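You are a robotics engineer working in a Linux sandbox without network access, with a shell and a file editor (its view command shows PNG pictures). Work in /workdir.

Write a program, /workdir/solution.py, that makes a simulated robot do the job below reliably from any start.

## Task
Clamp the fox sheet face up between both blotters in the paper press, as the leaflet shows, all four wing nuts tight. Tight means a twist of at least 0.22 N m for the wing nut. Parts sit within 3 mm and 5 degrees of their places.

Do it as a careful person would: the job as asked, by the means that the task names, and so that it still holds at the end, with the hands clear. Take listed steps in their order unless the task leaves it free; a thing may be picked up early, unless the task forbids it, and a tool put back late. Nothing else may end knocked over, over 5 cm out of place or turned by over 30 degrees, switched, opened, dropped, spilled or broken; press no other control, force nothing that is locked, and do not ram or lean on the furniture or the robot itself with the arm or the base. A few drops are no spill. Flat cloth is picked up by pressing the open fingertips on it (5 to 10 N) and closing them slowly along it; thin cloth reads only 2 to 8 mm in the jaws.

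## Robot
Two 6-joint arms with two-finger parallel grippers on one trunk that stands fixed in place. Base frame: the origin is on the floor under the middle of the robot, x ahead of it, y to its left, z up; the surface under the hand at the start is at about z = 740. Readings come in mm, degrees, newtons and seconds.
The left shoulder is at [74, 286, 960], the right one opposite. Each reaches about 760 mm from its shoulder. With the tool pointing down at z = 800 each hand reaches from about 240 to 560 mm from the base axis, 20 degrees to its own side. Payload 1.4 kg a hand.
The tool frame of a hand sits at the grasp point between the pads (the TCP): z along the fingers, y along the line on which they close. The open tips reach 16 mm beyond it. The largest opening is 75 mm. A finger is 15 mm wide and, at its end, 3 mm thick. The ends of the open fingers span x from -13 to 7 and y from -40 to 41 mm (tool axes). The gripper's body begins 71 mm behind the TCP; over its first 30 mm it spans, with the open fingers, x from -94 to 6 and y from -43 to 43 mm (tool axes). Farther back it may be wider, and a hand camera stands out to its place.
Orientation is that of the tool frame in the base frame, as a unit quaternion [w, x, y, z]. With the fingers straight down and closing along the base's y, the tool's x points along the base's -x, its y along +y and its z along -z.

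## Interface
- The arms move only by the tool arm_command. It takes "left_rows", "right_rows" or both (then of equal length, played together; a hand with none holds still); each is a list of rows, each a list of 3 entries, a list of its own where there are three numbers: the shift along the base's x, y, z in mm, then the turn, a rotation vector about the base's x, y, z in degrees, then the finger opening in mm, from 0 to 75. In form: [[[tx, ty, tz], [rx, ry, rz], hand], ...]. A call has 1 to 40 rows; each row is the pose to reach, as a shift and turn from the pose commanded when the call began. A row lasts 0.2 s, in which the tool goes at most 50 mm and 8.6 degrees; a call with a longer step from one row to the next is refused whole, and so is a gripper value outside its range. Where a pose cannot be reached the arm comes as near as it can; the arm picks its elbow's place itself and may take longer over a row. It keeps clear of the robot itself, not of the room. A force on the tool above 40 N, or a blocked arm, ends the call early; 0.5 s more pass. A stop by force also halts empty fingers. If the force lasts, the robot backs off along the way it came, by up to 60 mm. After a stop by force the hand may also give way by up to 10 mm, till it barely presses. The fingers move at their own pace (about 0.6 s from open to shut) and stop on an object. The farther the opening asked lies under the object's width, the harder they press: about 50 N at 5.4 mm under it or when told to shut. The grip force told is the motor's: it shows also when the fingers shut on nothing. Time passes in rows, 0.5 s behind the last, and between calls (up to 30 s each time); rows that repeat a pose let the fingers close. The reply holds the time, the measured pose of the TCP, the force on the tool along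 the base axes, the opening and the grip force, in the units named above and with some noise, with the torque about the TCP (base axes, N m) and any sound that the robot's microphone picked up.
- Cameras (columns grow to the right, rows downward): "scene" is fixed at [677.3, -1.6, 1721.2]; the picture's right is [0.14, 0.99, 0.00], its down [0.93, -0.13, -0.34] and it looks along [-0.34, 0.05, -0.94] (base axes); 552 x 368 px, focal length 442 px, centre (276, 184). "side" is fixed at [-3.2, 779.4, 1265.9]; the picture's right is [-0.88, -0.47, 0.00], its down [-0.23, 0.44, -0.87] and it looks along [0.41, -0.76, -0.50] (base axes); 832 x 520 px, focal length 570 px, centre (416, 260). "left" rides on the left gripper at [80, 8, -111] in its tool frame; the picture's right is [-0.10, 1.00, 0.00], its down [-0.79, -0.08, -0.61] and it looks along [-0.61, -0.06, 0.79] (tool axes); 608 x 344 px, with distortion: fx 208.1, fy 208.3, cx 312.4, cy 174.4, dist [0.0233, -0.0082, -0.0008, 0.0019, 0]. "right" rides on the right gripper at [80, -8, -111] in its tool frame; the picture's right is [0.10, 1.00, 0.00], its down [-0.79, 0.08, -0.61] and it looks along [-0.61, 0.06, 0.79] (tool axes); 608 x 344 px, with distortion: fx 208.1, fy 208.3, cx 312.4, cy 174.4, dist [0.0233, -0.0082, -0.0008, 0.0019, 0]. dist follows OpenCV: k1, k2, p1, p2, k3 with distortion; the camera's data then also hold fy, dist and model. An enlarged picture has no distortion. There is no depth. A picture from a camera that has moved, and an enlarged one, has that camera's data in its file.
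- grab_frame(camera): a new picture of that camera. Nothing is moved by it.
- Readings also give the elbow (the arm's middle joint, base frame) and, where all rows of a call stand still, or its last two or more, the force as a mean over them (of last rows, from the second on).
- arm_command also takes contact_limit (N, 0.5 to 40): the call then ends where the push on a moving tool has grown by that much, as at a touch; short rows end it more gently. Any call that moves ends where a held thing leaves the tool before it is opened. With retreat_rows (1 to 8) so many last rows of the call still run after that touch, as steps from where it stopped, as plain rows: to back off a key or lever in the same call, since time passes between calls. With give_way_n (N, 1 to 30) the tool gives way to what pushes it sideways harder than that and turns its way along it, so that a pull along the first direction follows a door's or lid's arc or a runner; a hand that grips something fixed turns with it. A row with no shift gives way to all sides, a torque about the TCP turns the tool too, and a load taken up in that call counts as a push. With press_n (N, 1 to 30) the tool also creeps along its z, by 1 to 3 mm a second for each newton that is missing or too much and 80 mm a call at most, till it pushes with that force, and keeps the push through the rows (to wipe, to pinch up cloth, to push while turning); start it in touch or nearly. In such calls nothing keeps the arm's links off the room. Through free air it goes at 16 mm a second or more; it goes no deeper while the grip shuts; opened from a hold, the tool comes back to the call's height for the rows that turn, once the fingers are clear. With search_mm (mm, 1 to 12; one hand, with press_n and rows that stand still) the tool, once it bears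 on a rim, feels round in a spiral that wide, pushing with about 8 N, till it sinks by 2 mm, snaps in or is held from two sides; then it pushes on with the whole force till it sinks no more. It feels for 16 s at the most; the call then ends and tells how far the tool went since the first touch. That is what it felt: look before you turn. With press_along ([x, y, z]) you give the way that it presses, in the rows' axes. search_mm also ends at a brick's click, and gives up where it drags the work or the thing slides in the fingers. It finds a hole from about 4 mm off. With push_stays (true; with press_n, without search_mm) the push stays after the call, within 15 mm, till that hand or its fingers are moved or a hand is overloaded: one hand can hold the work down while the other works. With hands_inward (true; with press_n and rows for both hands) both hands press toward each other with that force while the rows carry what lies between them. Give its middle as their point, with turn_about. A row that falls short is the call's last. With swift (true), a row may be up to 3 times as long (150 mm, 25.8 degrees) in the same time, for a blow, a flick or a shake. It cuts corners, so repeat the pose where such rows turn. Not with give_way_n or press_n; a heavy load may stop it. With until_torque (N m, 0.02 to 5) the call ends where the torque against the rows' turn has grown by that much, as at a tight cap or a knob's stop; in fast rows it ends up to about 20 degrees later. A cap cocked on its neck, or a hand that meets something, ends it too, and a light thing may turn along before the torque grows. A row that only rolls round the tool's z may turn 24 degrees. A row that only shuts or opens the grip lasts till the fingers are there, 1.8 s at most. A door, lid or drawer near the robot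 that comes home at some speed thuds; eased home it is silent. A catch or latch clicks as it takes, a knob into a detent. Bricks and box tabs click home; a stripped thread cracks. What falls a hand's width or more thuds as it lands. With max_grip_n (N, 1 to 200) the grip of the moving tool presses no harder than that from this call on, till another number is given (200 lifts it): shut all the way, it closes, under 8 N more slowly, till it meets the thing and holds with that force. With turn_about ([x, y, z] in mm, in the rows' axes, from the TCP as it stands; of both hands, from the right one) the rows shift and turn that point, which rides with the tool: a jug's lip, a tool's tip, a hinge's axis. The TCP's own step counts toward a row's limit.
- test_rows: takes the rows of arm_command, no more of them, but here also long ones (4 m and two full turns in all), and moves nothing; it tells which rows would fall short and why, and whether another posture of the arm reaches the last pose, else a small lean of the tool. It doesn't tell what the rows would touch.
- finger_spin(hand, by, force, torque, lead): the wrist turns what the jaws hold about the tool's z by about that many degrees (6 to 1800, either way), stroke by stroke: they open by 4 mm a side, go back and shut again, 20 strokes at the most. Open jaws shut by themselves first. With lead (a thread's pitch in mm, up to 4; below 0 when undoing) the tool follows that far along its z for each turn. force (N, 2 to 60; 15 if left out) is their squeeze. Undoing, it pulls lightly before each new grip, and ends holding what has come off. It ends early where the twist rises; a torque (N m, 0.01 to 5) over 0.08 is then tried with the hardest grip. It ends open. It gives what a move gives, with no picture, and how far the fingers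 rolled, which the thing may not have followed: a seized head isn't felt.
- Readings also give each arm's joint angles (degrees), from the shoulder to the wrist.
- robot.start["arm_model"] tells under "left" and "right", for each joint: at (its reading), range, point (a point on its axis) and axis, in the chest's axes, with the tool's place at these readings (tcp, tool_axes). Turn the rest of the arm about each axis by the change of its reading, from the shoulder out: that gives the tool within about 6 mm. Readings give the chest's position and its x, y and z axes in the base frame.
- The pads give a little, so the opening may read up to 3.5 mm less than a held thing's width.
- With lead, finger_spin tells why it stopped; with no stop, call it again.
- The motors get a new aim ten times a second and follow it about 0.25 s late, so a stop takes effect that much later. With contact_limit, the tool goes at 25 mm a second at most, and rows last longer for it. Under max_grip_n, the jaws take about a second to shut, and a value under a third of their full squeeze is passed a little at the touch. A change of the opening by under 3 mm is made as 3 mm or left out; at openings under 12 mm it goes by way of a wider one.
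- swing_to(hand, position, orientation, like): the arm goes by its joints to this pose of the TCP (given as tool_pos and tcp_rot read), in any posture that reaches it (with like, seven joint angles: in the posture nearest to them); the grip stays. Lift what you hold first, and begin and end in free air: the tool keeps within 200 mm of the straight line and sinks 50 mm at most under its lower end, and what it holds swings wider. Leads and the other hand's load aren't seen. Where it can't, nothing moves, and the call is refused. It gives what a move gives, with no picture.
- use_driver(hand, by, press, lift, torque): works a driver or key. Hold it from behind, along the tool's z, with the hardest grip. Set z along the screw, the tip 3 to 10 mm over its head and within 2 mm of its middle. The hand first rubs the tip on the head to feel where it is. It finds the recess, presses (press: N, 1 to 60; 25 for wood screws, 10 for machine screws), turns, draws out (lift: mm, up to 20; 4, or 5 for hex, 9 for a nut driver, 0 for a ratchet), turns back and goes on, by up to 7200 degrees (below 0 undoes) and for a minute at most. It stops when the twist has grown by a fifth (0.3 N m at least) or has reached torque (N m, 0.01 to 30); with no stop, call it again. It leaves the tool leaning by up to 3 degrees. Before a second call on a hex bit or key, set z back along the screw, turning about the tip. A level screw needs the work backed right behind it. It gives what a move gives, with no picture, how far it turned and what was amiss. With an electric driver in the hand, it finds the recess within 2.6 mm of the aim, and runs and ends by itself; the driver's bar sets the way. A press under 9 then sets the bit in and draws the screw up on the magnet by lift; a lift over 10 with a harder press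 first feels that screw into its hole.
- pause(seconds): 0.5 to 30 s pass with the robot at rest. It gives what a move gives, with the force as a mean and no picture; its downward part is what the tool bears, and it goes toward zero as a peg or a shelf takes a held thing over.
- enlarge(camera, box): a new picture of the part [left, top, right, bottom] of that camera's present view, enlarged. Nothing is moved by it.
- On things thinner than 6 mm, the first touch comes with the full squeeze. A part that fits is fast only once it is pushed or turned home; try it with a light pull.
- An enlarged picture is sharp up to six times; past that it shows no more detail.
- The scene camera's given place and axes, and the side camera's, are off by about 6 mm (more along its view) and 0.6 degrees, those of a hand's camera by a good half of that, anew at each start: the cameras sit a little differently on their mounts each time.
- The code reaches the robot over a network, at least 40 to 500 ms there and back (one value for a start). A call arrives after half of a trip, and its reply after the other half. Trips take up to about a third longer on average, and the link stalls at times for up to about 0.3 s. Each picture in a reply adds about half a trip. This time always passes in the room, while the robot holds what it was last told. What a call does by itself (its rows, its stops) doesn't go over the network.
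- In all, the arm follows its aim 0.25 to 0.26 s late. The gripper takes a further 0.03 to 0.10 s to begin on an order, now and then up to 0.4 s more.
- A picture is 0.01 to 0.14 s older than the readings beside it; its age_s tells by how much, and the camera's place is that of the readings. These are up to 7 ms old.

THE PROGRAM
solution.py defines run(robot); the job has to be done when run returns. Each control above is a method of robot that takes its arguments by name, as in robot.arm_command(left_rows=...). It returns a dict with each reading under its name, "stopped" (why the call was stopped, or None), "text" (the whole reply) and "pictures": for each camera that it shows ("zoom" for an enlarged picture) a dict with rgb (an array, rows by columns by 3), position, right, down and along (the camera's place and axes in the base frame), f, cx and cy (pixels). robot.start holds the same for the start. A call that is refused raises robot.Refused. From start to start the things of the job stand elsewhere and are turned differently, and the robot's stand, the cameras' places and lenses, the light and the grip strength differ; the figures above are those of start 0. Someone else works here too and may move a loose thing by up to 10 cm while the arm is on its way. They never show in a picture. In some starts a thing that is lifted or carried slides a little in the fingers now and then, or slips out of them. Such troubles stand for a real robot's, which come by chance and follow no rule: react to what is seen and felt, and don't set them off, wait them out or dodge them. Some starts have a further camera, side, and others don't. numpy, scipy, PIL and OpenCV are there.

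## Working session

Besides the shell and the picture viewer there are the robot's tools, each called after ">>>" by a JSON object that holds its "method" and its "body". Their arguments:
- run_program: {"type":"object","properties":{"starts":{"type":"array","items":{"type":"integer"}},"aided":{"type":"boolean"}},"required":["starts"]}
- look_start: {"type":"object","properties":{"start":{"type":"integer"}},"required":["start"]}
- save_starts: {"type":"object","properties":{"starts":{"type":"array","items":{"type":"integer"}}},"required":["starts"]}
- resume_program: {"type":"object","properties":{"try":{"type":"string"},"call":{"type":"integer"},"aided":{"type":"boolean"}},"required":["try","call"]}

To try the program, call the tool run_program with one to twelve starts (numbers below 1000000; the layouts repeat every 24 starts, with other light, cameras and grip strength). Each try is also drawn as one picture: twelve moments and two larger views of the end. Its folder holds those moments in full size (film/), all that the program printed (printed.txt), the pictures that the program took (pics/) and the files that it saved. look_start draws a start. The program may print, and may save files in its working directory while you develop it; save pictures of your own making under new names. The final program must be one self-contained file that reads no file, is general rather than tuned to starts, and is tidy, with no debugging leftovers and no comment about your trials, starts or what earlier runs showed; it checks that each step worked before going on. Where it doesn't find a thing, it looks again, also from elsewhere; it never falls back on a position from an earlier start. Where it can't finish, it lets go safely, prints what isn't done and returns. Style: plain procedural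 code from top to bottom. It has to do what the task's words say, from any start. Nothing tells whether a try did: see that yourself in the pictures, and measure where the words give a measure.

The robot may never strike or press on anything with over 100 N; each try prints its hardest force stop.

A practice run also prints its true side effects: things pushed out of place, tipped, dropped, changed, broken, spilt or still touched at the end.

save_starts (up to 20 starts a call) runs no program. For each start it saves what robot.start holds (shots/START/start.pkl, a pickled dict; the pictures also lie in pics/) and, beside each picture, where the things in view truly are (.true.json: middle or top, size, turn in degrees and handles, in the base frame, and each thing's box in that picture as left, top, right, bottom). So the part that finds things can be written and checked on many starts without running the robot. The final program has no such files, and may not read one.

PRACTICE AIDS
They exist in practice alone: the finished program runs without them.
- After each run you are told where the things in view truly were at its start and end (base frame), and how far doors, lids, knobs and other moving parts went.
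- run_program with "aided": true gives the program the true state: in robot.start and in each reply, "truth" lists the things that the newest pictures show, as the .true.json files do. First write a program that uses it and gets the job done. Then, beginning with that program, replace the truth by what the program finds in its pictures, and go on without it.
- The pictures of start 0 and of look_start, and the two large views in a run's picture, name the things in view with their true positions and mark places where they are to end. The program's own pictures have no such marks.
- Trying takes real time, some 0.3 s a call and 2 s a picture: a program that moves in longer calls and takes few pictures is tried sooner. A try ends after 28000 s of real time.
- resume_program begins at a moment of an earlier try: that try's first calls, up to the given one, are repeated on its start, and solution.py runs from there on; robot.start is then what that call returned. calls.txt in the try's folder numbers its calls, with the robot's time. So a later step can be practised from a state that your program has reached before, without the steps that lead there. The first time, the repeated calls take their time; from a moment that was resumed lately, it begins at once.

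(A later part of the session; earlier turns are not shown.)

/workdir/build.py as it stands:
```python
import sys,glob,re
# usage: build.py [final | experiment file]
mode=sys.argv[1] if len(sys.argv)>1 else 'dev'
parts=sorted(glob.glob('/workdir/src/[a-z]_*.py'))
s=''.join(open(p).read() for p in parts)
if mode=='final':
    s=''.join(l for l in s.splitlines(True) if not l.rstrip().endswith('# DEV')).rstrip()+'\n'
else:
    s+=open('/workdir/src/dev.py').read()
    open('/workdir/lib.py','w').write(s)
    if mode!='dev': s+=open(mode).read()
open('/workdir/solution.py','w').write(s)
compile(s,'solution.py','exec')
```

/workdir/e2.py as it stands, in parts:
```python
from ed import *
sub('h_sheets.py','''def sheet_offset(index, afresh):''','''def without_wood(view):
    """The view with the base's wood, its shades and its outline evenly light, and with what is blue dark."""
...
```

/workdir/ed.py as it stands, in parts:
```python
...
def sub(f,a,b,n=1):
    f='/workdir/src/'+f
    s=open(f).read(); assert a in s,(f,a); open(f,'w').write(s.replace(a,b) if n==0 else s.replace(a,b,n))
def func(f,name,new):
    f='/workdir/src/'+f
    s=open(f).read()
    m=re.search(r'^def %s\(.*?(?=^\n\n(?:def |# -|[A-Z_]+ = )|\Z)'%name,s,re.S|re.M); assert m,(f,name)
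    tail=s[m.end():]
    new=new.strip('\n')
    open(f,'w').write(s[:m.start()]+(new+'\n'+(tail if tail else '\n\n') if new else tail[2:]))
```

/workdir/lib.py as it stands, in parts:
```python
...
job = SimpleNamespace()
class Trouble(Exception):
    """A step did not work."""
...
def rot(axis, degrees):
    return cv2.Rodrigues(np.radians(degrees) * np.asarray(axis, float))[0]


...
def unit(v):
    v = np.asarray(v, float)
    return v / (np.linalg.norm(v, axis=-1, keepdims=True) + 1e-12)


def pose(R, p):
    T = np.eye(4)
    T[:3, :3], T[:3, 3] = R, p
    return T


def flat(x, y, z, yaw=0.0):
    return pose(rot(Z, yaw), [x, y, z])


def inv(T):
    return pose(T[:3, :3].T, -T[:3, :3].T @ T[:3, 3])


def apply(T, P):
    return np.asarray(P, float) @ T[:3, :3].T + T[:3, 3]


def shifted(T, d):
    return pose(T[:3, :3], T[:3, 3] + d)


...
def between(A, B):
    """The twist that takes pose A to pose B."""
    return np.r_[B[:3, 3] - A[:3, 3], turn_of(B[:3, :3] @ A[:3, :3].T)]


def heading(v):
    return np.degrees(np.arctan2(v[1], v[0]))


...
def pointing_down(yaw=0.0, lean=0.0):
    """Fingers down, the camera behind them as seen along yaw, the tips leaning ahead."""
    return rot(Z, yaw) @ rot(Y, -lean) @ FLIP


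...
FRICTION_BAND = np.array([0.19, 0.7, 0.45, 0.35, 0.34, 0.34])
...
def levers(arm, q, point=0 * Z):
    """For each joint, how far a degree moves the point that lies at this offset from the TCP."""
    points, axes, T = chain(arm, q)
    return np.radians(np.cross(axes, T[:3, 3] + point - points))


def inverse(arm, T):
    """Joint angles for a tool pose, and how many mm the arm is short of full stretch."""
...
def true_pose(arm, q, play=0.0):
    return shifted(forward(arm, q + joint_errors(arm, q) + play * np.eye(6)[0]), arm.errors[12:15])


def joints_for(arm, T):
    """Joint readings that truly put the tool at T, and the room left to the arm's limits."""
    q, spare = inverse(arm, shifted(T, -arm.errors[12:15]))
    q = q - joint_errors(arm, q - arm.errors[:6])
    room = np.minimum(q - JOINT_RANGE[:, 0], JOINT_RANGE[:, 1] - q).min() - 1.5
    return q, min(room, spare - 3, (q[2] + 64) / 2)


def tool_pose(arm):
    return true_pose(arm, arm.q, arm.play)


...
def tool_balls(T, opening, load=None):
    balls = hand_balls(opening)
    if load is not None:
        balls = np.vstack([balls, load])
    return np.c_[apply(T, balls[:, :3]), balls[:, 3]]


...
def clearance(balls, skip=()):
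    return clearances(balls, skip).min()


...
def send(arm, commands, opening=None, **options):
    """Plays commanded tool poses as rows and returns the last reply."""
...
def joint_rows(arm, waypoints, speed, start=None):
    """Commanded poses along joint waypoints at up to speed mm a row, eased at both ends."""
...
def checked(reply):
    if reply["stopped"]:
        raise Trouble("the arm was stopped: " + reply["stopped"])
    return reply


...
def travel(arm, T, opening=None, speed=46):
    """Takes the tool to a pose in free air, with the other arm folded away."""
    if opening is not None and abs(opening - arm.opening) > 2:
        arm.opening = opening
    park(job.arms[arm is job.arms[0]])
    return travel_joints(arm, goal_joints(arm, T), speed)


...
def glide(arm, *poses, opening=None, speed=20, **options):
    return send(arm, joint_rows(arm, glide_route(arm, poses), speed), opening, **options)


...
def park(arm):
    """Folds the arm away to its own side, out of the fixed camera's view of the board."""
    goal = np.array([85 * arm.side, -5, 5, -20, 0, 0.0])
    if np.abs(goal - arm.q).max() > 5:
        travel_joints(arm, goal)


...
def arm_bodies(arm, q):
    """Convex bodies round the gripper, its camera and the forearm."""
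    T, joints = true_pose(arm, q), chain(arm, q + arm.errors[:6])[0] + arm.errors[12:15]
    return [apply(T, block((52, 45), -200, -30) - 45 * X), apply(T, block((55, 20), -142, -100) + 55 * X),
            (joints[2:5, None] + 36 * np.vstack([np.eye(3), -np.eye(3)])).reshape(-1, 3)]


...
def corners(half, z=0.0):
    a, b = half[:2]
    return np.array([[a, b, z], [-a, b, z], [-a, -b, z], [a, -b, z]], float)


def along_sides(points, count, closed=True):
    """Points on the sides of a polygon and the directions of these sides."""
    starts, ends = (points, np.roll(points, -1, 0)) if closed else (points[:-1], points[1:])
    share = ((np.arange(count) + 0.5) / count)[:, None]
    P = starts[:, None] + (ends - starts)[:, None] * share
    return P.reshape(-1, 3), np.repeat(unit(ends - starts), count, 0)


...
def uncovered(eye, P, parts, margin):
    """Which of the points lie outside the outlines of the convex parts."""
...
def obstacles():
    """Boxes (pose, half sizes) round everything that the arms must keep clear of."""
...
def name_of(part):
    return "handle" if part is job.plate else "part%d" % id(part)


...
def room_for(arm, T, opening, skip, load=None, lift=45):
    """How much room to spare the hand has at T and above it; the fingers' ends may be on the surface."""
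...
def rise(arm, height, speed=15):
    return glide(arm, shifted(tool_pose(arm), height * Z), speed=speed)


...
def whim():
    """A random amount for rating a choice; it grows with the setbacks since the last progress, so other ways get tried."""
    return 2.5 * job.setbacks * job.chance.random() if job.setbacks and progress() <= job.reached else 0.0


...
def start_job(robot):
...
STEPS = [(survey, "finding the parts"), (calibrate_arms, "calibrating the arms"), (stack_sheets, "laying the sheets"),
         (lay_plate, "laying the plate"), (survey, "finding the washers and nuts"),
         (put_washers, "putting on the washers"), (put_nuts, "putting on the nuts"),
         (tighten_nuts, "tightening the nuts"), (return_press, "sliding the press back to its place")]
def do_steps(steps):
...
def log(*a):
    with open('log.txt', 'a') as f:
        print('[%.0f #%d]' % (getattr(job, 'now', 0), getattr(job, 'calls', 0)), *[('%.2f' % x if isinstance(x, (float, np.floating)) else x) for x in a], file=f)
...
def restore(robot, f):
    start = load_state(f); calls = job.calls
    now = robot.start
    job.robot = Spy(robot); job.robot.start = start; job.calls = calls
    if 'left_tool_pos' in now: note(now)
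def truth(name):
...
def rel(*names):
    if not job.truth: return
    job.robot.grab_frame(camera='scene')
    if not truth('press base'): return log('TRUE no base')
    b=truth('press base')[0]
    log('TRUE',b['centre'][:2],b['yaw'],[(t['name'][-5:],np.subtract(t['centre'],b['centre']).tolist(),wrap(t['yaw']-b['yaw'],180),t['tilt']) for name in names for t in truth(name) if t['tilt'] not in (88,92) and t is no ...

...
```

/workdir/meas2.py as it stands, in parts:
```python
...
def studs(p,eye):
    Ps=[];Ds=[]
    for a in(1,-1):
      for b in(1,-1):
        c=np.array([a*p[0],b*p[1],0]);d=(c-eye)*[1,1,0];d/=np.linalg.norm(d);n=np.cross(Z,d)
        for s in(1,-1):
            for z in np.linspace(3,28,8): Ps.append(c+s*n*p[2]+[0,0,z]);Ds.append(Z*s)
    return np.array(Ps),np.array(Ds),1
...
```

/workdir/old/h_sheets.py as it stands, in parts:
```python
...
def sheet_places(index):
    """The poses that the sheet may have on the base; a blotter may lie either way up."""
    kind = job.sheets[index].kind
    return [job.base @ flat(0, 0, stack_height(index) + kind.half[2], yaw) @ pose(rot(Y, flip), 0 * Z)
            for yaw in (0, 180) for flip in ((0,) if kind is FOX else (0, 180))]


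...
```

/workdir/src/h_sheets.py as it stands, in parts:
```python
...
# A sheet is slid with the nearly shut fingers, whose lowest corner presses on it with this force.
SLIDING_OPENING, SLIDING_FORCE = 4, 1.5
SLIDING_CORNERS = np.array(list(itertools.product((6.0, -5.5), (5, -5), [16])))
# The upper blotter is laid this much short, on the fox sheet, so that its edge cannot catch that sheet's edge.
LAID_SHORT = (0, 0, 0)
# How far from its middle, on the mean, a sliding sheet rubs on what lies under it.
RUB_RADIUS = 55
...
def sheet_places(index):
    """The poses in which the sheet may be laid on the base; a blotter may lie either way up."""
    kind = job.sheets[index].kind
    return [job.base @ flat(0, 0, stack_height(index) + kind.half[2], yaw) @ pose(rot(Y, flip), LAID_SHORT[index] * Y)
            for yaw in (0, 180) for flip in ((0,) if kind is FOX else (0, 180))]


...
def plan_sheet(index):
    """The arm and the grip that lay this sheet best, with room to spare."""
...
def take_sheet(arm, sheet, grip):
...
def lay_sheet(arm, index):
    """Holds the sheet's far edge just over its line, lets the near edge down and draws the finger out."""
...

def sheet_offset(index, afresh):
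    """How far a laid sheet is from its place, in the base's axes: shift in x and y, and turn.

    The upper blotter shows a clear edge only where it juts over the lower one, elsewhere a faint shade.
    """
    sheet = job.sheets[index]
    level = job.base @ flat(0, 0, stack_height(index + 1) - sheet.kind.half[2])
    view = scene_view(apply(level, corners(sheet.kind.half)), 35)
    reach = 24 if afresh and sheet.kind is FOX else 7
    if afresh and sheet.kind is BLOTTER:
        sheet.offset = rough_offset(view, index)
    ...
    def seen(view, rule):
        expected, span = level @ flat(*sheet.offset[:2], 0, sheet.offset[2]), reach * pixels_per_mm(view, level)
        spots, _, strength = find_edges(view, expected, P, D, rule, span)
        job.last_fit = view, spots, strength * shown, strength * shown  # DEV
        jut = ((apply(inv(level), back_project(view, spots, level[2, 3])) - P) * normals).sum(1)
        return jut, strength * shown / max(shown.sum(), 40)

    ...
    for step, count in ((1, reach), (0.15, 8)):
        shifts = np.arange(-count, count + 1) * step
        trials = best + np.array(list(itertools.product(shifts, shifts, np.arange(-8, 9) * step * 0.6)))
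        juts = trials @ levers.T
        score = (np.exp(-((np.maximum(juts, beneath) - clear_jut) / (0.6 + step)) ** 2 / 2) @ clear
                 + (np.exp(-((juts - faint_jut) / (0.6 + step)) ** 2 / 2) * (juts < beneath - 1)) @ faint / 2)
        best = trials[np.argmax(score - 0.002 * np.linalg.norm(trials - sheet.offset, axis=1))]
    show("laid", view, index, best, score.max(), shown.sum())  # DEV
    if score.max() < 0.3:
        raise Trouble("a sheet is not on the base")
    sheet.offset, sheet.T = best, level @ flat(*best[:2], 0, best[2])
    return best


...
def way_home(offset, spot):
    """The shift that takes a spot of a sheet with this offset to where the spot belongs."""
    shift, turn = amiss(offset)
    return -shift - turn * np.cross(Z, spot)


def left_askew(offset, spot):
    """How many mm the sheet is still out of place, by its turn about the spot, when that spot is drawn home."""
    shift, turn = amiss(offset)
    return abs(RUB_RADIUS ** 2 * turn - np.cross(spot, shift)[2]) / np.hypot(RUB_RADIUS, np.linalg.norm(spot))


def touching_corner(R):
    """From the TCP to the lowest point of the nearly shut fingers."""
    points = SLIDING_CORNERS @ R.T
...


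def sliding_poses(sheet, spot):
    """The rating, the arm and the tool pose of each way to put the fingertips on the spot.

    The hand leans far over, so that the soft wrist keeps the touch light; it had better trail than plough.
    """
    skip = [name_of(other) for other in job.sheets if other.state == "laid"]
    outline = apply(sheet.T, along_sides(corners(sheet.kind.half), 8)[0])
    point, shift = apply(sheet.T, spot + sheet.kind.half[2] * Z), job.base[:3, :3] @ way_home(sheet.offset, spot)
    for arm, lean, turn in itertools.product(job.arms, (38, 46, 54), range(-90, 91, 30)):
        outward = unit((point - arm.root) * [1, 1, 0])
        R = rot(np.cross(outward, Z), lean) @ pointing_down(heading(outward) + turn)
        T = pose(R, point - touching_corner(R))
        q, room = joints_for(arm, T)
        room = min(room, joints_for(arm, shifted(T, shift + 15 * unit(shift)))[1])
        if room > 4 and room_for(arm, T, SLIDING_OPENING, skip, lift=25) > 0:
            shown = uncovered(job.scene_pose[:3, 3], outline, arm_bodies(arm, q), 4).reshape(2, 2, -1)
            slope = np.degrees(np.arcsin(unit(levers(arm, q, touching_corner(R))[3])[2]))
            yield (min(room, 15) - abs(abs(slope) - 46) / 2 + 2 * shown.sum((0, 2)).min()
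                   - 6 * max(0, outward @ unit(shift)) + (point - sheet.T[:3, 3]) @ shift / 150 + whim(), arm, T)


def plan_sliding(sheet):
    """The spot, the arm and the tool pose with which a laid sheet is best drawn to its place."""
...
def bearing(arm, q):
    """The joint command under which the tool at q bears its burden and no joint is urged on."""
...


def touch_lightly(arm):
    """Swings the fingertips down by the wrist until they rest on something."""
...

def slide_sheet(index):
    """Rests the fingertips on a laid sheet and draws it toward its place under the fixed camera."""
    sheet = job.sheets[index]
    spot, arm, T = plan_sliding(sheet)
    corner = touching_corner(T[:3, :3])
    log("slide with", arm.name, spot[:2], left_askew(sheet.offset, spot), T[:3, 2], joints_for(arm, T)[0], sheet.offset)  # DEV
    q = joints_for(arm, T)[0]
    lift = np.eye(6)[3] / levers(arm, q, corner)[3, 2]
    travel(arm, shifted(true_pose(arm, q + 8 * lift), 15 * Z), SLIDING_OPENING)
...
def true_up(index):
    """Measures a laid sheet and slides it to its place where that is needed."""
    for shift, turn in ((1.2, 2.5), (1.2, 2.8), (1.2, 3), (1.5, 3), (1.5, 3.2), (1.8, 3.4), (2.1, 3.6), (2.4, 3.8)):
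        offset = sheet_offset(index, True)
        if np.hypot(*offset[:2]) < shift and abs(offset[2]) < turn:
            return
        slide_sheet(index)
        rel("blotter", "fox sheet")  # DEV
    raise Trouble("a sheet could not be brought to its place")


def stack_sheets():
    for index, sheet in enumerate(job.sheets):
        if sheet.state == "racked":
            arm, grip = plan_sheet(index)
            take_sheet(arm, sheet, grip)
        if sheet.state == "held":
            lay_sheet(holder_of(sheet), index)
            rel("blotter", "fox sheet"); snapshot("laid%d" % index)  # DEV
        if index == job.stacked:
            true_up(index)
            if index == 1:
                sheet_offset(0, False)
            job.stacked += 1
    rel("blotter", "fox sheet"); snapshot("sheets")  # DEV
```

```bash
cd /workdir && python3 t35.py 048 | cut -c1-140; cat t24.py; python3 t24.py 047 | cut -c1-200; python3 t24.py 046 | cut -c1-200
```

```text
50 0 1 r pitch -52 roll -61 z -5.1 n16 home(  1.9   6.0) sumJ4 -12.0 sumJ5  20.9 e4 1.1 -> [ 1.8 -2.1 -0.7]
50 0 2 r pitch -60 roll  -3 z -4.7 n16 home(  2.1  -5.1) sumJ4 -73.7 sumJ5 -21.7 e4 1.7 -> [-4.9  2.3 -0.6]
50 0 1 r pitch -52 roll -61 z -5.5 n16 home( -1.0  -4.2) sumJ4   2.4 sumJ5  -9.3 e4 1.8 -> [ 0.2  1.4 -0.7]
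50 1 2 r pitch -60 roll  25 z -1.8 n16 home(  4.9  -5.9) sumJ4  -4.2 sumJ5 -21.1 e4 0.9 -> [-6.  -2.3  0.1]
50 1 1 r pitch -52 roll -61 z -4.6 n10 home( -0.0   3.5) sumJ4  -0.1 sumJ5   1.9 e4 1.3 -> [ 0.1 -0.3  0.1]
50 1 2 r pitch -52 roll -61 z -4.3 n 5 home(  0.1  -2.8) sumJ4   0.9 sumJ5  -1.2 e4 1.3 -> [-0.3  0.2 -0. ]
50 2 1 l pitch -50 roll -86 z  2.3 n12 home( -4.5   0.4) sumJ4  11.9 sumJ5  -2.0 e4 1.4 -> [ 0.6  0.2 -0.8]
50 2 2 l pitch -50 roll -57 z  2.5 n 3 home(  5.2   2.6) sumJ4   3.2 sumJ5   1.1 e4 1.4 -> [-0.1 -0.7 -0.8]
50 2 1 r pitch -52 roll -61 z -5.2 n 6 home( -1.5  -2.2) sumJ4   0.7 sumJ5  -1.1 e4 1.8 -> [ 0.6  0.3 -0.8]
55 0 1 l pitch -52 roll  26 z  6.7 n16 home( -5.7  -0.4) sumJ4  30.0 sumJ5   0.0 e4 1.3 -> [ 5.4 -2.  -1.1]
55 0 2 r pitch -57 roll  -2 z  1.2 n16 home(  3.7  -2.5) sumJ4  29.6 sumJ5  -6.1 e4 -0.0 -> [-0.7  0.1 -1. ]
55 0 1 r pitch -57 roll -31 z  0.1 n16 home( -2.0   1.1) sumJ4   5.2 sumJ5   3.4 e4 1.7 -> [ 2.2  0.7 -1. ]
55 1 2 r pitch -57 roll  26 z  1.5 n16 home( -2.6  -7.4) sumJ4  -8.9 sumJ5 -28.6 e4 0.8 -> [-2.8  7.6 -1.5]
55 1 1 r pitch -49 roll -88 z  0.3 n16 home(  1.2  -4.8) sumJ4  -2.5 sumJ5 -16.9 e4 1.3 -> [-3.5  3.1 -1.5]
55 1 2 r pitch -57 roll  -2 z  1.7 n16 home(  1.3  -1.7) sumJ4   7.9 sumJ5  -6.8 e4 1.3 -> [-2.2  0.3 -1.5]
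55 2 1 r pitch -49 roll  84 z  1.1 n16 home( -3.0  -9.6) sumJ4   0.8 sumJ5 -25.0 e4 1.1 -> [-1.8  5.9 -2.3]
55 2 2 r pitch -57 roll  -2 z  1.6 n16 home(  2.4  -2.5) sumJ4  41.3 sumJ5  -8.6 e4 -0.1 -> [-3.2 -0.3 -2.4]
55 2 1 l pitch -44 roll -88 z  5.4 n16 home( -0.5   1.4) sumJ4   0.7 sumJ5   3.6 e4 1.4 -> [-0.3 -0.3 -2.1]
58 0 1 l pitch -47 roll  87 z 11.7 n13 home(  2.9  -2.9) sumJ4 -17.2 sumJ5  -4.9 e4 1.7 -> [-0.1 -0.5  0.1]
58 0 2 l pitch -47 roll  57 z 13.3 n10 home(-11.3   4.7) sumJ4 -17.3 sumJ5   5.4 e4 1.4 -> [-0.3 -0.1  0.7]
58 0 1 l pitch -47 roll -84 z 15.7 n16 home( -2.4   3.4) sumJ4  10.2 sumJ5   6.7 e4 1.5 -> [ 0.6 -1.  -0.3]
61 0 1 l pitch -35 roll  81 z  2.8 n16 home( -4.8  -0.3) sumJ4  10.8 sumJ5   1.0 e4 1.2 -> [ 1.5 -0.9 -2. ]
61 0 2 r pitch -58 roll  -1 z -2.2 n16 home( -0.3  -5.3) sumJ4  13.8 sumJ5 -18.2 e4 1.1 -> [-2.  3. -2.]
61 0 1 r pitch -58 roll  -1 z -2.2 n16 home(  2.5  -3.2) sumJ4 -15.7 sumJ5 -12.8 e4 1.5 -> [-3.8  0.6 -2. ]
61 1 2 l pitch -52 roll  27 z  3.5 n16 home( -6.4   1.9) sumJ4 -29.3 sumJ5  10.9 e4 1.5 -> [ 3.7 -4.  -1.7]
61 1 1 l pitch -52 roll  85 z  3.4 n 5 home(  1.1   3.4) sumJ4  -0.2 sumJ5   1.5 e4 1.3 -> [ 0.7  0.4 -1.5]
61 1 2 r pitch -50 roll -87 z -3.5 n 6 home( -3.1  -1.6) sumJ4 -14.2 sumJ5  -1.1 e4 1.1 -> [-0.3  0.5 -1.5]
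61 2 1 r pitch -58 roll  -1 z -1.5 n16 home(  1.5  -7.5) sumJ4 -14.3 sumJ5 -30.0 e4 1.2 -> [-6.   4.7 -2.6]
61 2 2 r pitch -58 roll  -1 z -1.3 n16 home( -3.8 -11.9) sumJ4  21.4 sumJ5 -17.3 e4 0.8 -> [-0.3  0.6 -1.7]
61 2 1 l pitch -52 roll -85 z  4.5 n10 home( -2.4  -1.3) sumJ4   9.3 sumJ5  -2.1 e4 1.6 -> [ 0.7 -0.  -1.5]
67 0 1 r pitch -57 roll  -4 z  0.9 n16 home( -5.2   6.2) sumJ4  20.4 sumJ5  23.3 e4 1.4 -> [ 8.1 -1.  -0.4]
67 0 2 r pitch -57 roll  24 z  1.0 n16 home( -3.3   1.6) sumJ4 -27.6 sumJ5   7.7 e4 1.7 -> [ 3.4  0.8 -0.4]
67 0 1 r pitch -57 roll -60 z -1.3 n 6 home( -0.2   1.3) sumJ4   0.1 sumJ5   1.0 e4 1.6 -> [ 0.5 -0.5 -0.4]
67 1 2 r pitch -57 roll -60 z -0.8 n16 home(  4.7  -7.3) sumJ4  68.5 sumJ5 -16.5 e4 -0.1 -> [-10.2  -0.7  -1.7]
67 1 1 r pitch -57 roll -60 z -0.8 n 7 home(  3.8   2.7) sumJ4  -3.0 sumJ5   1.2 e4 1.5 -> [ 0.5  0.4 -1.6]
67 1 2 r pitch -57 roll -60 z -1.1 n16 home(  0.2  -3.1) sumJ4  -1.6 sumJ5  -1.5 e4 1.6 -> [ 0.2  0.1 -1.7]
67 2 1 l pitch -51 roll  84 z  5.5 n 3 home( -2.1   7.4) sumJ4   3.1 sumJ5   2.5 e4 1.5 -> [-0.2 -0.1 -0.4]
67 2 2 r pitch -49 roll -89 z -1.1 n 5 home( -5.1  -0.2) sumJ4 -14.3 sumJ5  -0.5 e4 1.2 -> [-0.6  0.2 -0.5]
67 2 1 r pitch -57 roll -60 z -0.7 n16 home( -0.6  -3.3) sumJ4   3.2 sumJ5  -7.3 e4 1.6 -> [-0.8  1.  -0.6]
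69 0 1 r pitch -57 roll -54 z -0.9 n16 home( -8.2  -7.3) sumJ4  28.9 sumJ5 -21.2 e4 1.3 -> [ 2.6  9.7 -0.2]
69 0 2 r pitch -57 roll -54 z -1.3 n16 home( -4.8  -1.8) sumJ4 -30.1 sumJ5  -4.0 e4 1.6 -> [ 0.3  0.7 -0.1]
69 0 1 r pitch -58 roll  32 z -0.4 n16 home(  2.0  -1.3) sumJ4 -11.2 sumJ5  -4.8 e4 1.4 -> [-2.4 -0.4 -0.1]
69 1 2 l pitch -57 roll  20 z  3.3 n16 home( -7.2  -2.4) sumJ4 -36.6 sumJ5  -8.6 e4 1.5 -> [ 7.6 -1.3 -0.3]
69 1 1 r pitch -57 roll -54 z -0.3 n 4 home(  0.8  -2.5) sumJ4  -0.1 sumJ5  -1.0 e4 1.4 -> [-0.2  0.6 -0.3]
69 1 2 l pitch -57 roll  20 z  3.5 n16 home( -2.5  -0.8) sumJ4 -22.4 sumJ5  -2.8 e4 1.6 -> [ 2.6 -0.4 -0.3]
69 2 1 r pitch -57 roll  32 z  0.5 n16 home(-17.9 -10.0) sumJ4  22.6 sumJ5 -12.3 e4 1.4 -> [ 6.3 10.5  1. ]
69 2 2 r pitch -57 roll -54 z -0.6 n16 home( -1.6  -8.4) sumJ4  67.3 sumJ5 -28.6 e4 0.1 -> [-3.4  7.8  1. ]
69 2 1 r pitch -57 roll -54 z -0.7 n16 home( -4.0  -6.9) sumJ4  11.7 sumJ5 -14.1 e4 1.3 -> [0.1 2.9 0.8]
import glob,re,sys
for d in sorted(glob.glob('runs/%s*'%sys.argv[1])):
    L=open(d+'/log.txt').read().split('\n');out=[]
    for i,l in enumerate(L):
        m=re.search(r'PLAN (\w)\w+ (\d+) \[(.*)\]',l)
        if m:
            v=[float(x) for x in m.group(3).split()]
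            t=next((x for x in L[i:i+14] if ' touch ' in x),None)
            k=next((x for x in L[i:i+20] if '_laid' in x),None)
            if t and k:
                tv=[float(x) for x in re.search(r'\[(.*?)\] \[',t[t.index('touch'):]).group(1).split()]
                o=[float(x) for x in re.search(r'_laid \d \[(.*?)\]',k).group(1).split()]
                out.append('%s%s l%3.0f z%4.1f (%4.1f %5.1f %4.1f)'%(m.group(1),m.group(2),v[0]*57,tv[2],*o))
    if out: print(d[5:].replace('_start','/').ljust(7),' | '.join(out))
047/50  r36 l-23 z 2.5 (-0.9   3.6 -0.3) | r36 l-23 z 3.0 (-0.5   1.7 -0.8) | r36 l-23 z 1.7 (-1.1 -15.2  0.3)
047/51  r36 l-34 z 2.3 (-3.0   0.5 -1.1) | r36 l-34 z 5.1 ( 0.6  24.8  0.1) | r36 l-23 z 4.2 (-2.0 -14.9 -1.8)
047/53  r44 l-34 z 5.7 (-1.0  15.2 -2.7) | r36 l-34 z 0.4 (-12.3   0.3  0.7) | r36 l-34 z 1.6 (-3.0 -11.6 -1.3)
047/55  r36 l-12 z 2.0 (-2.2   0.5 -1.7)
047/56  r36 l-34 z-1.0 (-1.3   0.6 -0.0) | r36 l-34 z 2.0 (-1.6   1.6 -0.9) | r36 l-34 z 1.1 (-0.9 -14.4 -0.0)
047/58  r36 l-34 z 0.1 (-1.1  -1.4  0.1) | r36 l-34 z 2.1 (-1.7  -3.1 -0.2) | r36 l-34 z 2.9 (-1.0 -11.9  0.6)
047/59  r36 l-12 z 2.7 ( 2.2 -11.5  1.1) | r36 l-12 z 4.3 ( 0.7   3.0  0.7) | r36 l-11 z 1.3 ( 2.9 -38.6  2.7)
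047/61  r36 l -0 z 2.5 (-4.2   0.3 -2.3) | r36 l -0 z 2.6 (-3.3  -1.3 -1.6) | r36 l  0 z 1.1 (-8.7 -16.9  0.9)
047/63  r36 l-12 z 4.5 (-5.2   4.1 -1.5) | r36 l-12 z 1.4 (-7.7 -15.7 -1.5) | r36 l-12 z 4.8 (-3.4 -15.2 -1.1)
047/67  r36 l -1 z 3.2 ( 0.1   0.2 -0.6) | r36 l  1 z 2.1 (-0.1   0.5 -0.9) | r36 l -0 z 3.6 ( 1.4 -14.5 -0.2)
047/68  r36 l-11 z 0.9 ( 0.8   1.6 -0.1) | r36 l-12 z 2.8 ( 0.8   0.7 -0.9) | r36 l-12 z 3.8 (-0.9 -12.4 -0.2)
047/69  r36 l-23 z 0.0 (-1.2  -0.8 -0.3) | r36 l-23 z 2.8 (-1.0   1.6 -0.6) | r36 l-23 z 3.4 (-0.9 -12.2 -0.0)
046/49  r36 l-23 z 2.9 (-1.2  -1.4  0.0) | r36 l-23 z 3.3 (-3.1   2.7 -0.9) | r36 l-23 z 6.3 (-0.6  16.3 -0.4)
046/50  r36 l-23 z 1.2 ( 0.6  -1.0 -0.1) | r36 l-23 z 4.7 ( 0.1   2.3  0.3) | r36 l-23 z 1.8 (-1.3  10.6 -0.4)
046/52  r36 l-23 z 0.2 (-2.5  -2.5 -0.8) | r36 l-23 z 1.5 (-2.7  -0.8 -1.2) | r36 l-23 z 3.5 ( 0.6   0.3 -1.7)
046/55  r36 l-12 z 0.8 (-2.1   0.0 -1.5) | r36 l-12 z 2.3 (-6.0   2.0 -2.5) | r36 l-12 z 2.1 (-1.3   2.7 -1.6)
046/56  r36 l-34 z 1.3 (-1.9   1.3 -0.3) | r36 l-34 z 3.1 (-2.3   4.7  0.2) | r36 l-34 z 1.2 (-1.9   0.5  0.0)
046/57  r36 l-23 z 3.3 ( 0.1  -0.1  1.1) | r36 l-23 z 4.8 ( 0.8  -0.1  0.2) | r36 l-23 z 4.0 ( 1.1  -2.5  0.6)
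046/58  r36 l-34 z 1.8 (-1.0  -1.9 -0.3) | r36 l-34 z 4.6 (-0.1   2.5 -0.1) | r36 l-34 z 3.8 (-1.0  -0.8 -0.4)
046/59  r36 l-12 z 1.7 ( 1.0  -5.0  2.1) | r36 l-12 z 3.1 ( 1.0   2.1  0.9) | r36 l-12 z-1.7 (-0.1  -4.8  1.6)
046/61  r36 l  0 z 1.7 (-5.7  -1.0 -1.5) | r36 l  1 z 2.1 (-2.5   0.7 -0.9) | r36 l  1 z 1.3 (-5.2  -0.8 -1.1)
046/63  r36 l-12 z 4.4 (-5.0  -1.9 -2.5) | r36 l-11 z 1.5 (-11.3  -1.4  0.7) | r36 l-12 z 1.1 (-4.8  -1.9 -1.2)
046/64  r36 l-12 z 0.5 ( 1.2   1.4  0.1) | r36 l  0 z 4.9 ( 1.4   0.3 -0.4) | r36 l -0 z 2.0 (-1.4  -0.1 -0.8)
046/65  r36 l-12 z 0.7 (-1.3   0.6 -1.4) | r36 l-12 z 3.6 (-2.9   0.0 -1.4) | r36 l-12 z 4.0 ( 0.7   2.9 -1.5)
```

```bash
cd /workdir && cp src/h_sheets.py old/h_sheets_048.py && cat ed.py && cat > e3.py <<'EOF'
from ed import *
f='h_sheets.py'
sub(f,'''SLIDING_OPENING, SLIDING_FORCE = 4, 1.5
''','''SLIDING_OPENING, SLIDING_FORCE = 4, 2.0
''')
sub(f,'''# The upper blotter is laid this much short, on the fox sheet, so that its edge cannot catch that sheet's edge.
LAID_SHORT = (0, 0, 0)
''','''# The joints that slide it, and the friction of the leaning wrist in degrees.
SLIDING_JOINTS, WRIST_DRAG = [1, 3, 4], 1.6
''')
sub(f,"@ pose(rot(Y, flip), LAID_SHORT[index] * Y)","@ pose(rot(Y, flip), 0 * Z)")
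func(f,'sliding_poses','''def sliding_step(arm, q, corner, shift):
    """The change of the sliding joints that shifts the touching corner so."""
    step = np.zeros(6)
    step[SLIDING_JOINTS] = np.linalg.solve(levers(arm, q + arm.errors[:6], corner)[SLIDING_JOINTS].T, shift)
    return step


def sliding_room(arm, q, skip):
    """The room that the hand has to spare in this posture, with a wide berth for the studs."""
    T = true_pose(arm, q)
    others = [name for name in obstacles() if not name.startswith("stud")]
    return min(room_for(arm, T, SLIDING_OPENING, skip, lift=25), clearance(tool_balls(T, SLIDING_OPENING), others) - 9)


def sliding_poses(sheet, spot):
    """The rating, the arm and the tool pose of each way to put the fingertips on the spot.

    The hand leans far over, so that the soft wrist keeps the touch light, with its camera to one side.
    """
    skip = [name_of(other) for other in job.sheets if other.state == "laid"]
    outline = apply(sheet.T, along_sides(corners(sheet.kind.half), 8)[0])
    point, shift = apply(sheet.T, spot + sheet.kind.half[2] * Z), job.base[:3, :3] @ way_home(sheet.offset, spot)
    for arm, lean, turn in itertools.product(job.arms, (32, 39, 46, 53), (-100, -80, -60, 60, 80, 100)):
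        outward = unit((point - arm.root) * [1, 1, 0])
        R = rot(np.cross(outward, Z), lean) @ pointing_down(heading(outward) + turn)
        corner = touching_corner(R)
        T = pose(R, point - corner)
        q, room = joints_for(arm, T)
        if room > 4:
            end = q + sliding_step(arm, q, corner, unit(shift) * min(np.linalg.norm(shift) + 4, 16))
            room = min(sliding_room(arm, q, skip), sliding_room(arm, end, skip))
        if room > 0 and joints_for(arm, T)[1] > 4:
            shown = uncovered(job.scene_pose[:3, 3], outline, arm_bodies(arm, q), 4).reshape(2, 2, -1)
            slope = np.degrees(np.arcsin(unit(levers(arm, q, corner)[3])[2]))
            yield (min(room, 10) - abs(abs(slope) - 44) / 3 + 2 * shown.sum((0, 2)).min()
                   - 3 * max(0, outward @ unit(shift)) + (point - sheet.T[:3, 3]) @ shift / 150 + whim(), arm, T)
''')
func(f,'slide_sheet','''def draw_home(arm, index, spot, corner):
    """Draws the sheet under the fingertips step by step, and presses harder where it does not follow them."""
    sheet, each = job.sheets[index], np.arange(6)
    leads = np.outer([0, 1, -1], FRICTION_BAND)
    leads[:, 3] = WRIST_DRAG, WRIST_DRAG, 0
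    fingertip, slipped = apply(inv(tool_pose(arm)), tool_pose(arm)[:3, 3] + corner), np.zeros(3)
    for _ in range(16):
        home = job.base[:3, :3] @ way_home(sheet.offset, spot)
        if np.linalg.norm(home) < 0.7 or np.linalg.norm(slipped) > 12:
            break
        step = sliding_step(arm, arm.q, corner, home * min(0.8, 5 / np.linalg.norm(home)))
        way = (np.sign(step) * (np.abs(step) > [1, 0.06, 1, 0.2, 0.1, 1])).astype(int)
        goal, before = arm.q + step, apply(tool_pose(arm), fingertip) - apply(sheet.T, spot)
        q0 = arm.q  # DEV
        checked(send(arm, joint_rows(arm, [bearing(arm, goal) + leads[way, each]], 2)))
        leads[way, each] += 0.6 * (goal - arm.q) * np.abs(way) * (each != 3)
        if not see_laid(index, False):
            break
        slip = (apply(tool_pose(arm), fingertip) - apply(sheet.T, spot) - before) * [1, 1, 0]
        slipped += slip
        if slip @ unit(home) > 1.2:
            arm.burden = min(arm.burden[2] + 1, 5) * Z
        outward = unit((tool_pose(arm)[:3, 3] - arm.root) * [1, 1, 0])  # DEV
        log("  drag", np.array([home @ outward, np.cross(outward, home)[2]]), "want", step[SLIDING_JOINTS], "got", (arm.q - q0)[:5], "e", (inverse(arm, arm.command)[0] - arm.q)[SLIDING_JOINTS], "slip", np.array([slip @ outward, np.cross(outward, slip)[2]]), arm.burden[2])  # DEV
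    log("slid", sheet.offset, np.linalg.norm(slipped))  # DEV


def slide_sheet(index):
    """Rests the fingertips on a laid sheet and draws it toward its place under the fixed camera."""
    sheet = job.sheets[index]
    spot, arm, T = plan_sliding(sheet)
    q, corner = joints_for(arm, T)[0], touching_corner(T[:3, :3])
    log("slide with", arm.name, spot[:2], left_askew(sheet.offset, spot), T[:3, 2], q, sheet.offset)  # DEV
    lift = np.eye(6)[3] / levers(arm, q, corner)[3, 2]
    travel(arm, shifted(true_pose(arm, q + 10 * lift), 15 * Z), SLIDING_OPENING)
    checked(glide(arm, true_pose(arm, q + 10 * lift), speed=8))
    touch_lightly(arm)
    log("touched", between(T, tool_pose(arm)), arm.q - q)  # DEV
    if see_laid(index, False):
        draw_home(arm, index, spot, corner)
    arm.burden = 0 * Z
    checked(send(arm, joint_rows(arm, [bearing(arm, arm.q + 12 * lift)], 4)))
    checked(rise(arm, 25, 8))
    park(arm)
''')
sub(f,'''def sheet_offset(index, afresh):
    """How far a laid sheet is from its place, in the base's axes: shift in x and y, and turn.
''','''def see_laid(index, afresh):
    """Measures a laid sheet's offset from its place (shift and turn in the base's axes); tells whether it was seen.
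''')
sub(f,'''    if score.max() < 0.3:
        raise Trouble("a sheet is not on the base")
    sheet.offset, sheet.T = best, level @ flat(*best[:2], 0, best[2])
    return best
''','''    if score.max() > 0.3:
        sheet.offset, sheet.T = best, level @ flat(*best[:2], 0, best[2])
    return score.max() > 0.3


def sheet_offset(index):
    if not see_laid(index, True):
        raise Trouble("a sheet is not on the base")
    return job.sheets[index].offset
''')
sub(f,"offset = sheet_offset(index, True)","offset = sheet_offset(index)")
sub(f,"                sheet_offset(0, False)","                see_laid(0, False)")
EOF
python3 e3.py && cat > exp13.py <<'EOF'
_amiss = amiss
job.target = np.zeros(3)
def amiss(offset): return _amiss(offset - job.target)
def run(robot):
    start_job(robot); do_steps(STEPS[:2])
    rng = np.random.default_rng(int(abs(robot.start['left_tool_pos'][0]) * 10))
    try:
        for index, sheet in enumerate(job.sheets):
            arm, grip = plan_sheet(index); take_sheet(arm, sheet, grip); lay_sheet(arm, index)
            sheet_offset(index); rel("blotter", "fox sheet")
            for size in (8, 3, 0):
                a = rng.uniform(0, 6.3); job.target = size * np.array([np.cos(a), np.sin(a), 0])
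                slide_sheet(index)
                log('RESULT', index, 1, sheet_offset(index) - job.target); rel("blotter", "fox sheet")
            if index == 1: see_laid(0, False)
    except (Trouble, robot.Refused) as t:
        log('TROUBLE', repr(t))
EOF
python3 build.py exp13.py; cat t34.py
```

```text
import re
def sub(f,a,b,n=1):
    f='/workdir/src/'+f
    s=open(f).read(); assert a in s,(f,a); open(f,'w').write(s.replace(a,b) if n==0 else s.replace(a,b,n))
def func(f,name,new):
    f='/workdir/src/'+f
    s=open(f).read()
    m=re.search(r'^def %s\(.*?(?=^\n\n(?:def |# -|[A-Z_]+ = )|\Z)'%name,s,re.S|re.M); assert m,(f,name)
    tail=s[m.end():]
    new=new.strip('\n')
    open(f,'w').write(s[:m.start()]+(new+'\n'+(tail if tail else '\n\n') if new else tail[2:]))
from off import *
import time
for s in (0,3,8,10,11,13,21,19):
    setup(s);job.seats=new_seats()
    job.sheets[0].state='laid';job.sheets[0].T=sheet_places(0)[0]
    out=[]
    for off in ((5,0,0),(-5,0,0),(0,5,0),(0,-5,0),(0,0,6)):
        job.sheets[0].offset=np.array(off,float);t0=time.time()
        try:
            spot,arm,T=plan_sliding(job.sheets[0]);q=joints_for(arm,T)[0]
            out.append('%s %s pitch%.0f roll%.0f %.0fs'%(arm.name[0],spot[:2].astype(int),q[1:4].sum(),q[5],time.time()-t0))
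        except Trouble as e: out.append('none')
    print(s,' | '.join(out))
```

```bash
cd /workdir && sed -i 's/for s in (0,3,8,10,11,13,21,19):/for s in (0,2,3,5,8,10,11,13,21,19):/' t34.py && time python3 t34.py 2>&1 | cut -c1-220
```

```text
0 l [-50   0] pitch-53 roll-75 3s | l [-50   0] pitch-46 roll-75 3s | l [ 0 34] pitch-53 roll56 3s | l [ 0 34] pitch-53 roll56 3s | l [-50 -34] pitch-53 roll-75 3s
2 l [-50   0] pitch-53 roll-74 3s | l [0 0] pitch-46 roll74 3s | l [0 0] pitch-46 roll74 3s | l [0 0] pitch-46 roll74 3s | r [-50  34] pitch-53 roll77 3s
3 l [-50 -17] pitch-46 roll56 3s | r [25  0] pitch-53 roll-57 3s | r [  0 -34] pitch-32 roll97 3s | l [ 0 34] pitch-39 roll-96 3s | l [-50 -17] pitch-46 roll56 3s
5 l [-50   0] pitch-46 roll55 3s | l [0 0] pitch-53 roll56 3s | r [  0 -34] pitch-53 roll-57 3s | l [0 0] pitch-53 roll56 3s | l [-50 -34] pitch-53 roll56 2s
8 l [-50   0] pitch-46 roll55 2s | l [0 0] pitch-53 roll56 2s | l [  0 -34] pitch-53 roll56 2s | l [0 0] pitch-53 roll56 3s | l [-50 -17] pitch-39 roll74 2s
10 l [-50   0] pitch-53 roll-56 2s | l [-50   0] pitch-53 roll-56 2s | r [  0 -34] pitch-53 roll-77 2s | r [  0 -34] pitch-46 roll-77 2s | l [-50 -17] pitch-46 roll-55 2s
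11 r [-50   0] pitch-53 roll75 3s | r [0 0] pitch-53 roll-75 3s | r [  0 -34] pitch-46 roll-75 3s | r [  0 -34] pitch-46 roll-75 3s | l [-50 -34] pitch-46 roll-56 3s
13 l [-50   0] pitch-46 roll-73 3s | l [-50   0] pitch-46 roll-73 4s | r [  0 -34] pitch-53 roll-76 3s | l [ 0 34] pitch-39 roll95 3s | l [-50 -17] pitch-53 roll-74 3s
21 r [-50   0] pitch-53 roll76 3s | l [0 0] pitch-53 roll57 3s | r [  0 -34] pitch-46 roll-76 3s | l [ 0 34] pitch-39 roll75 4s | l [-50 -17] pitch-46 roll-75 3s
19 l [-50   0] pitch-46 roll-74 3s | r [50  0] pitch-39 roll-96 3s | r [  0 -34] pitch-53 roll-76 3s | l [ 0 34] pitch-46 roll74 3s | r [ 50 -34] pitch-46 roll-75 3s
real	2m28.989s
user	2m21.993s
sys	0m0.231s
```

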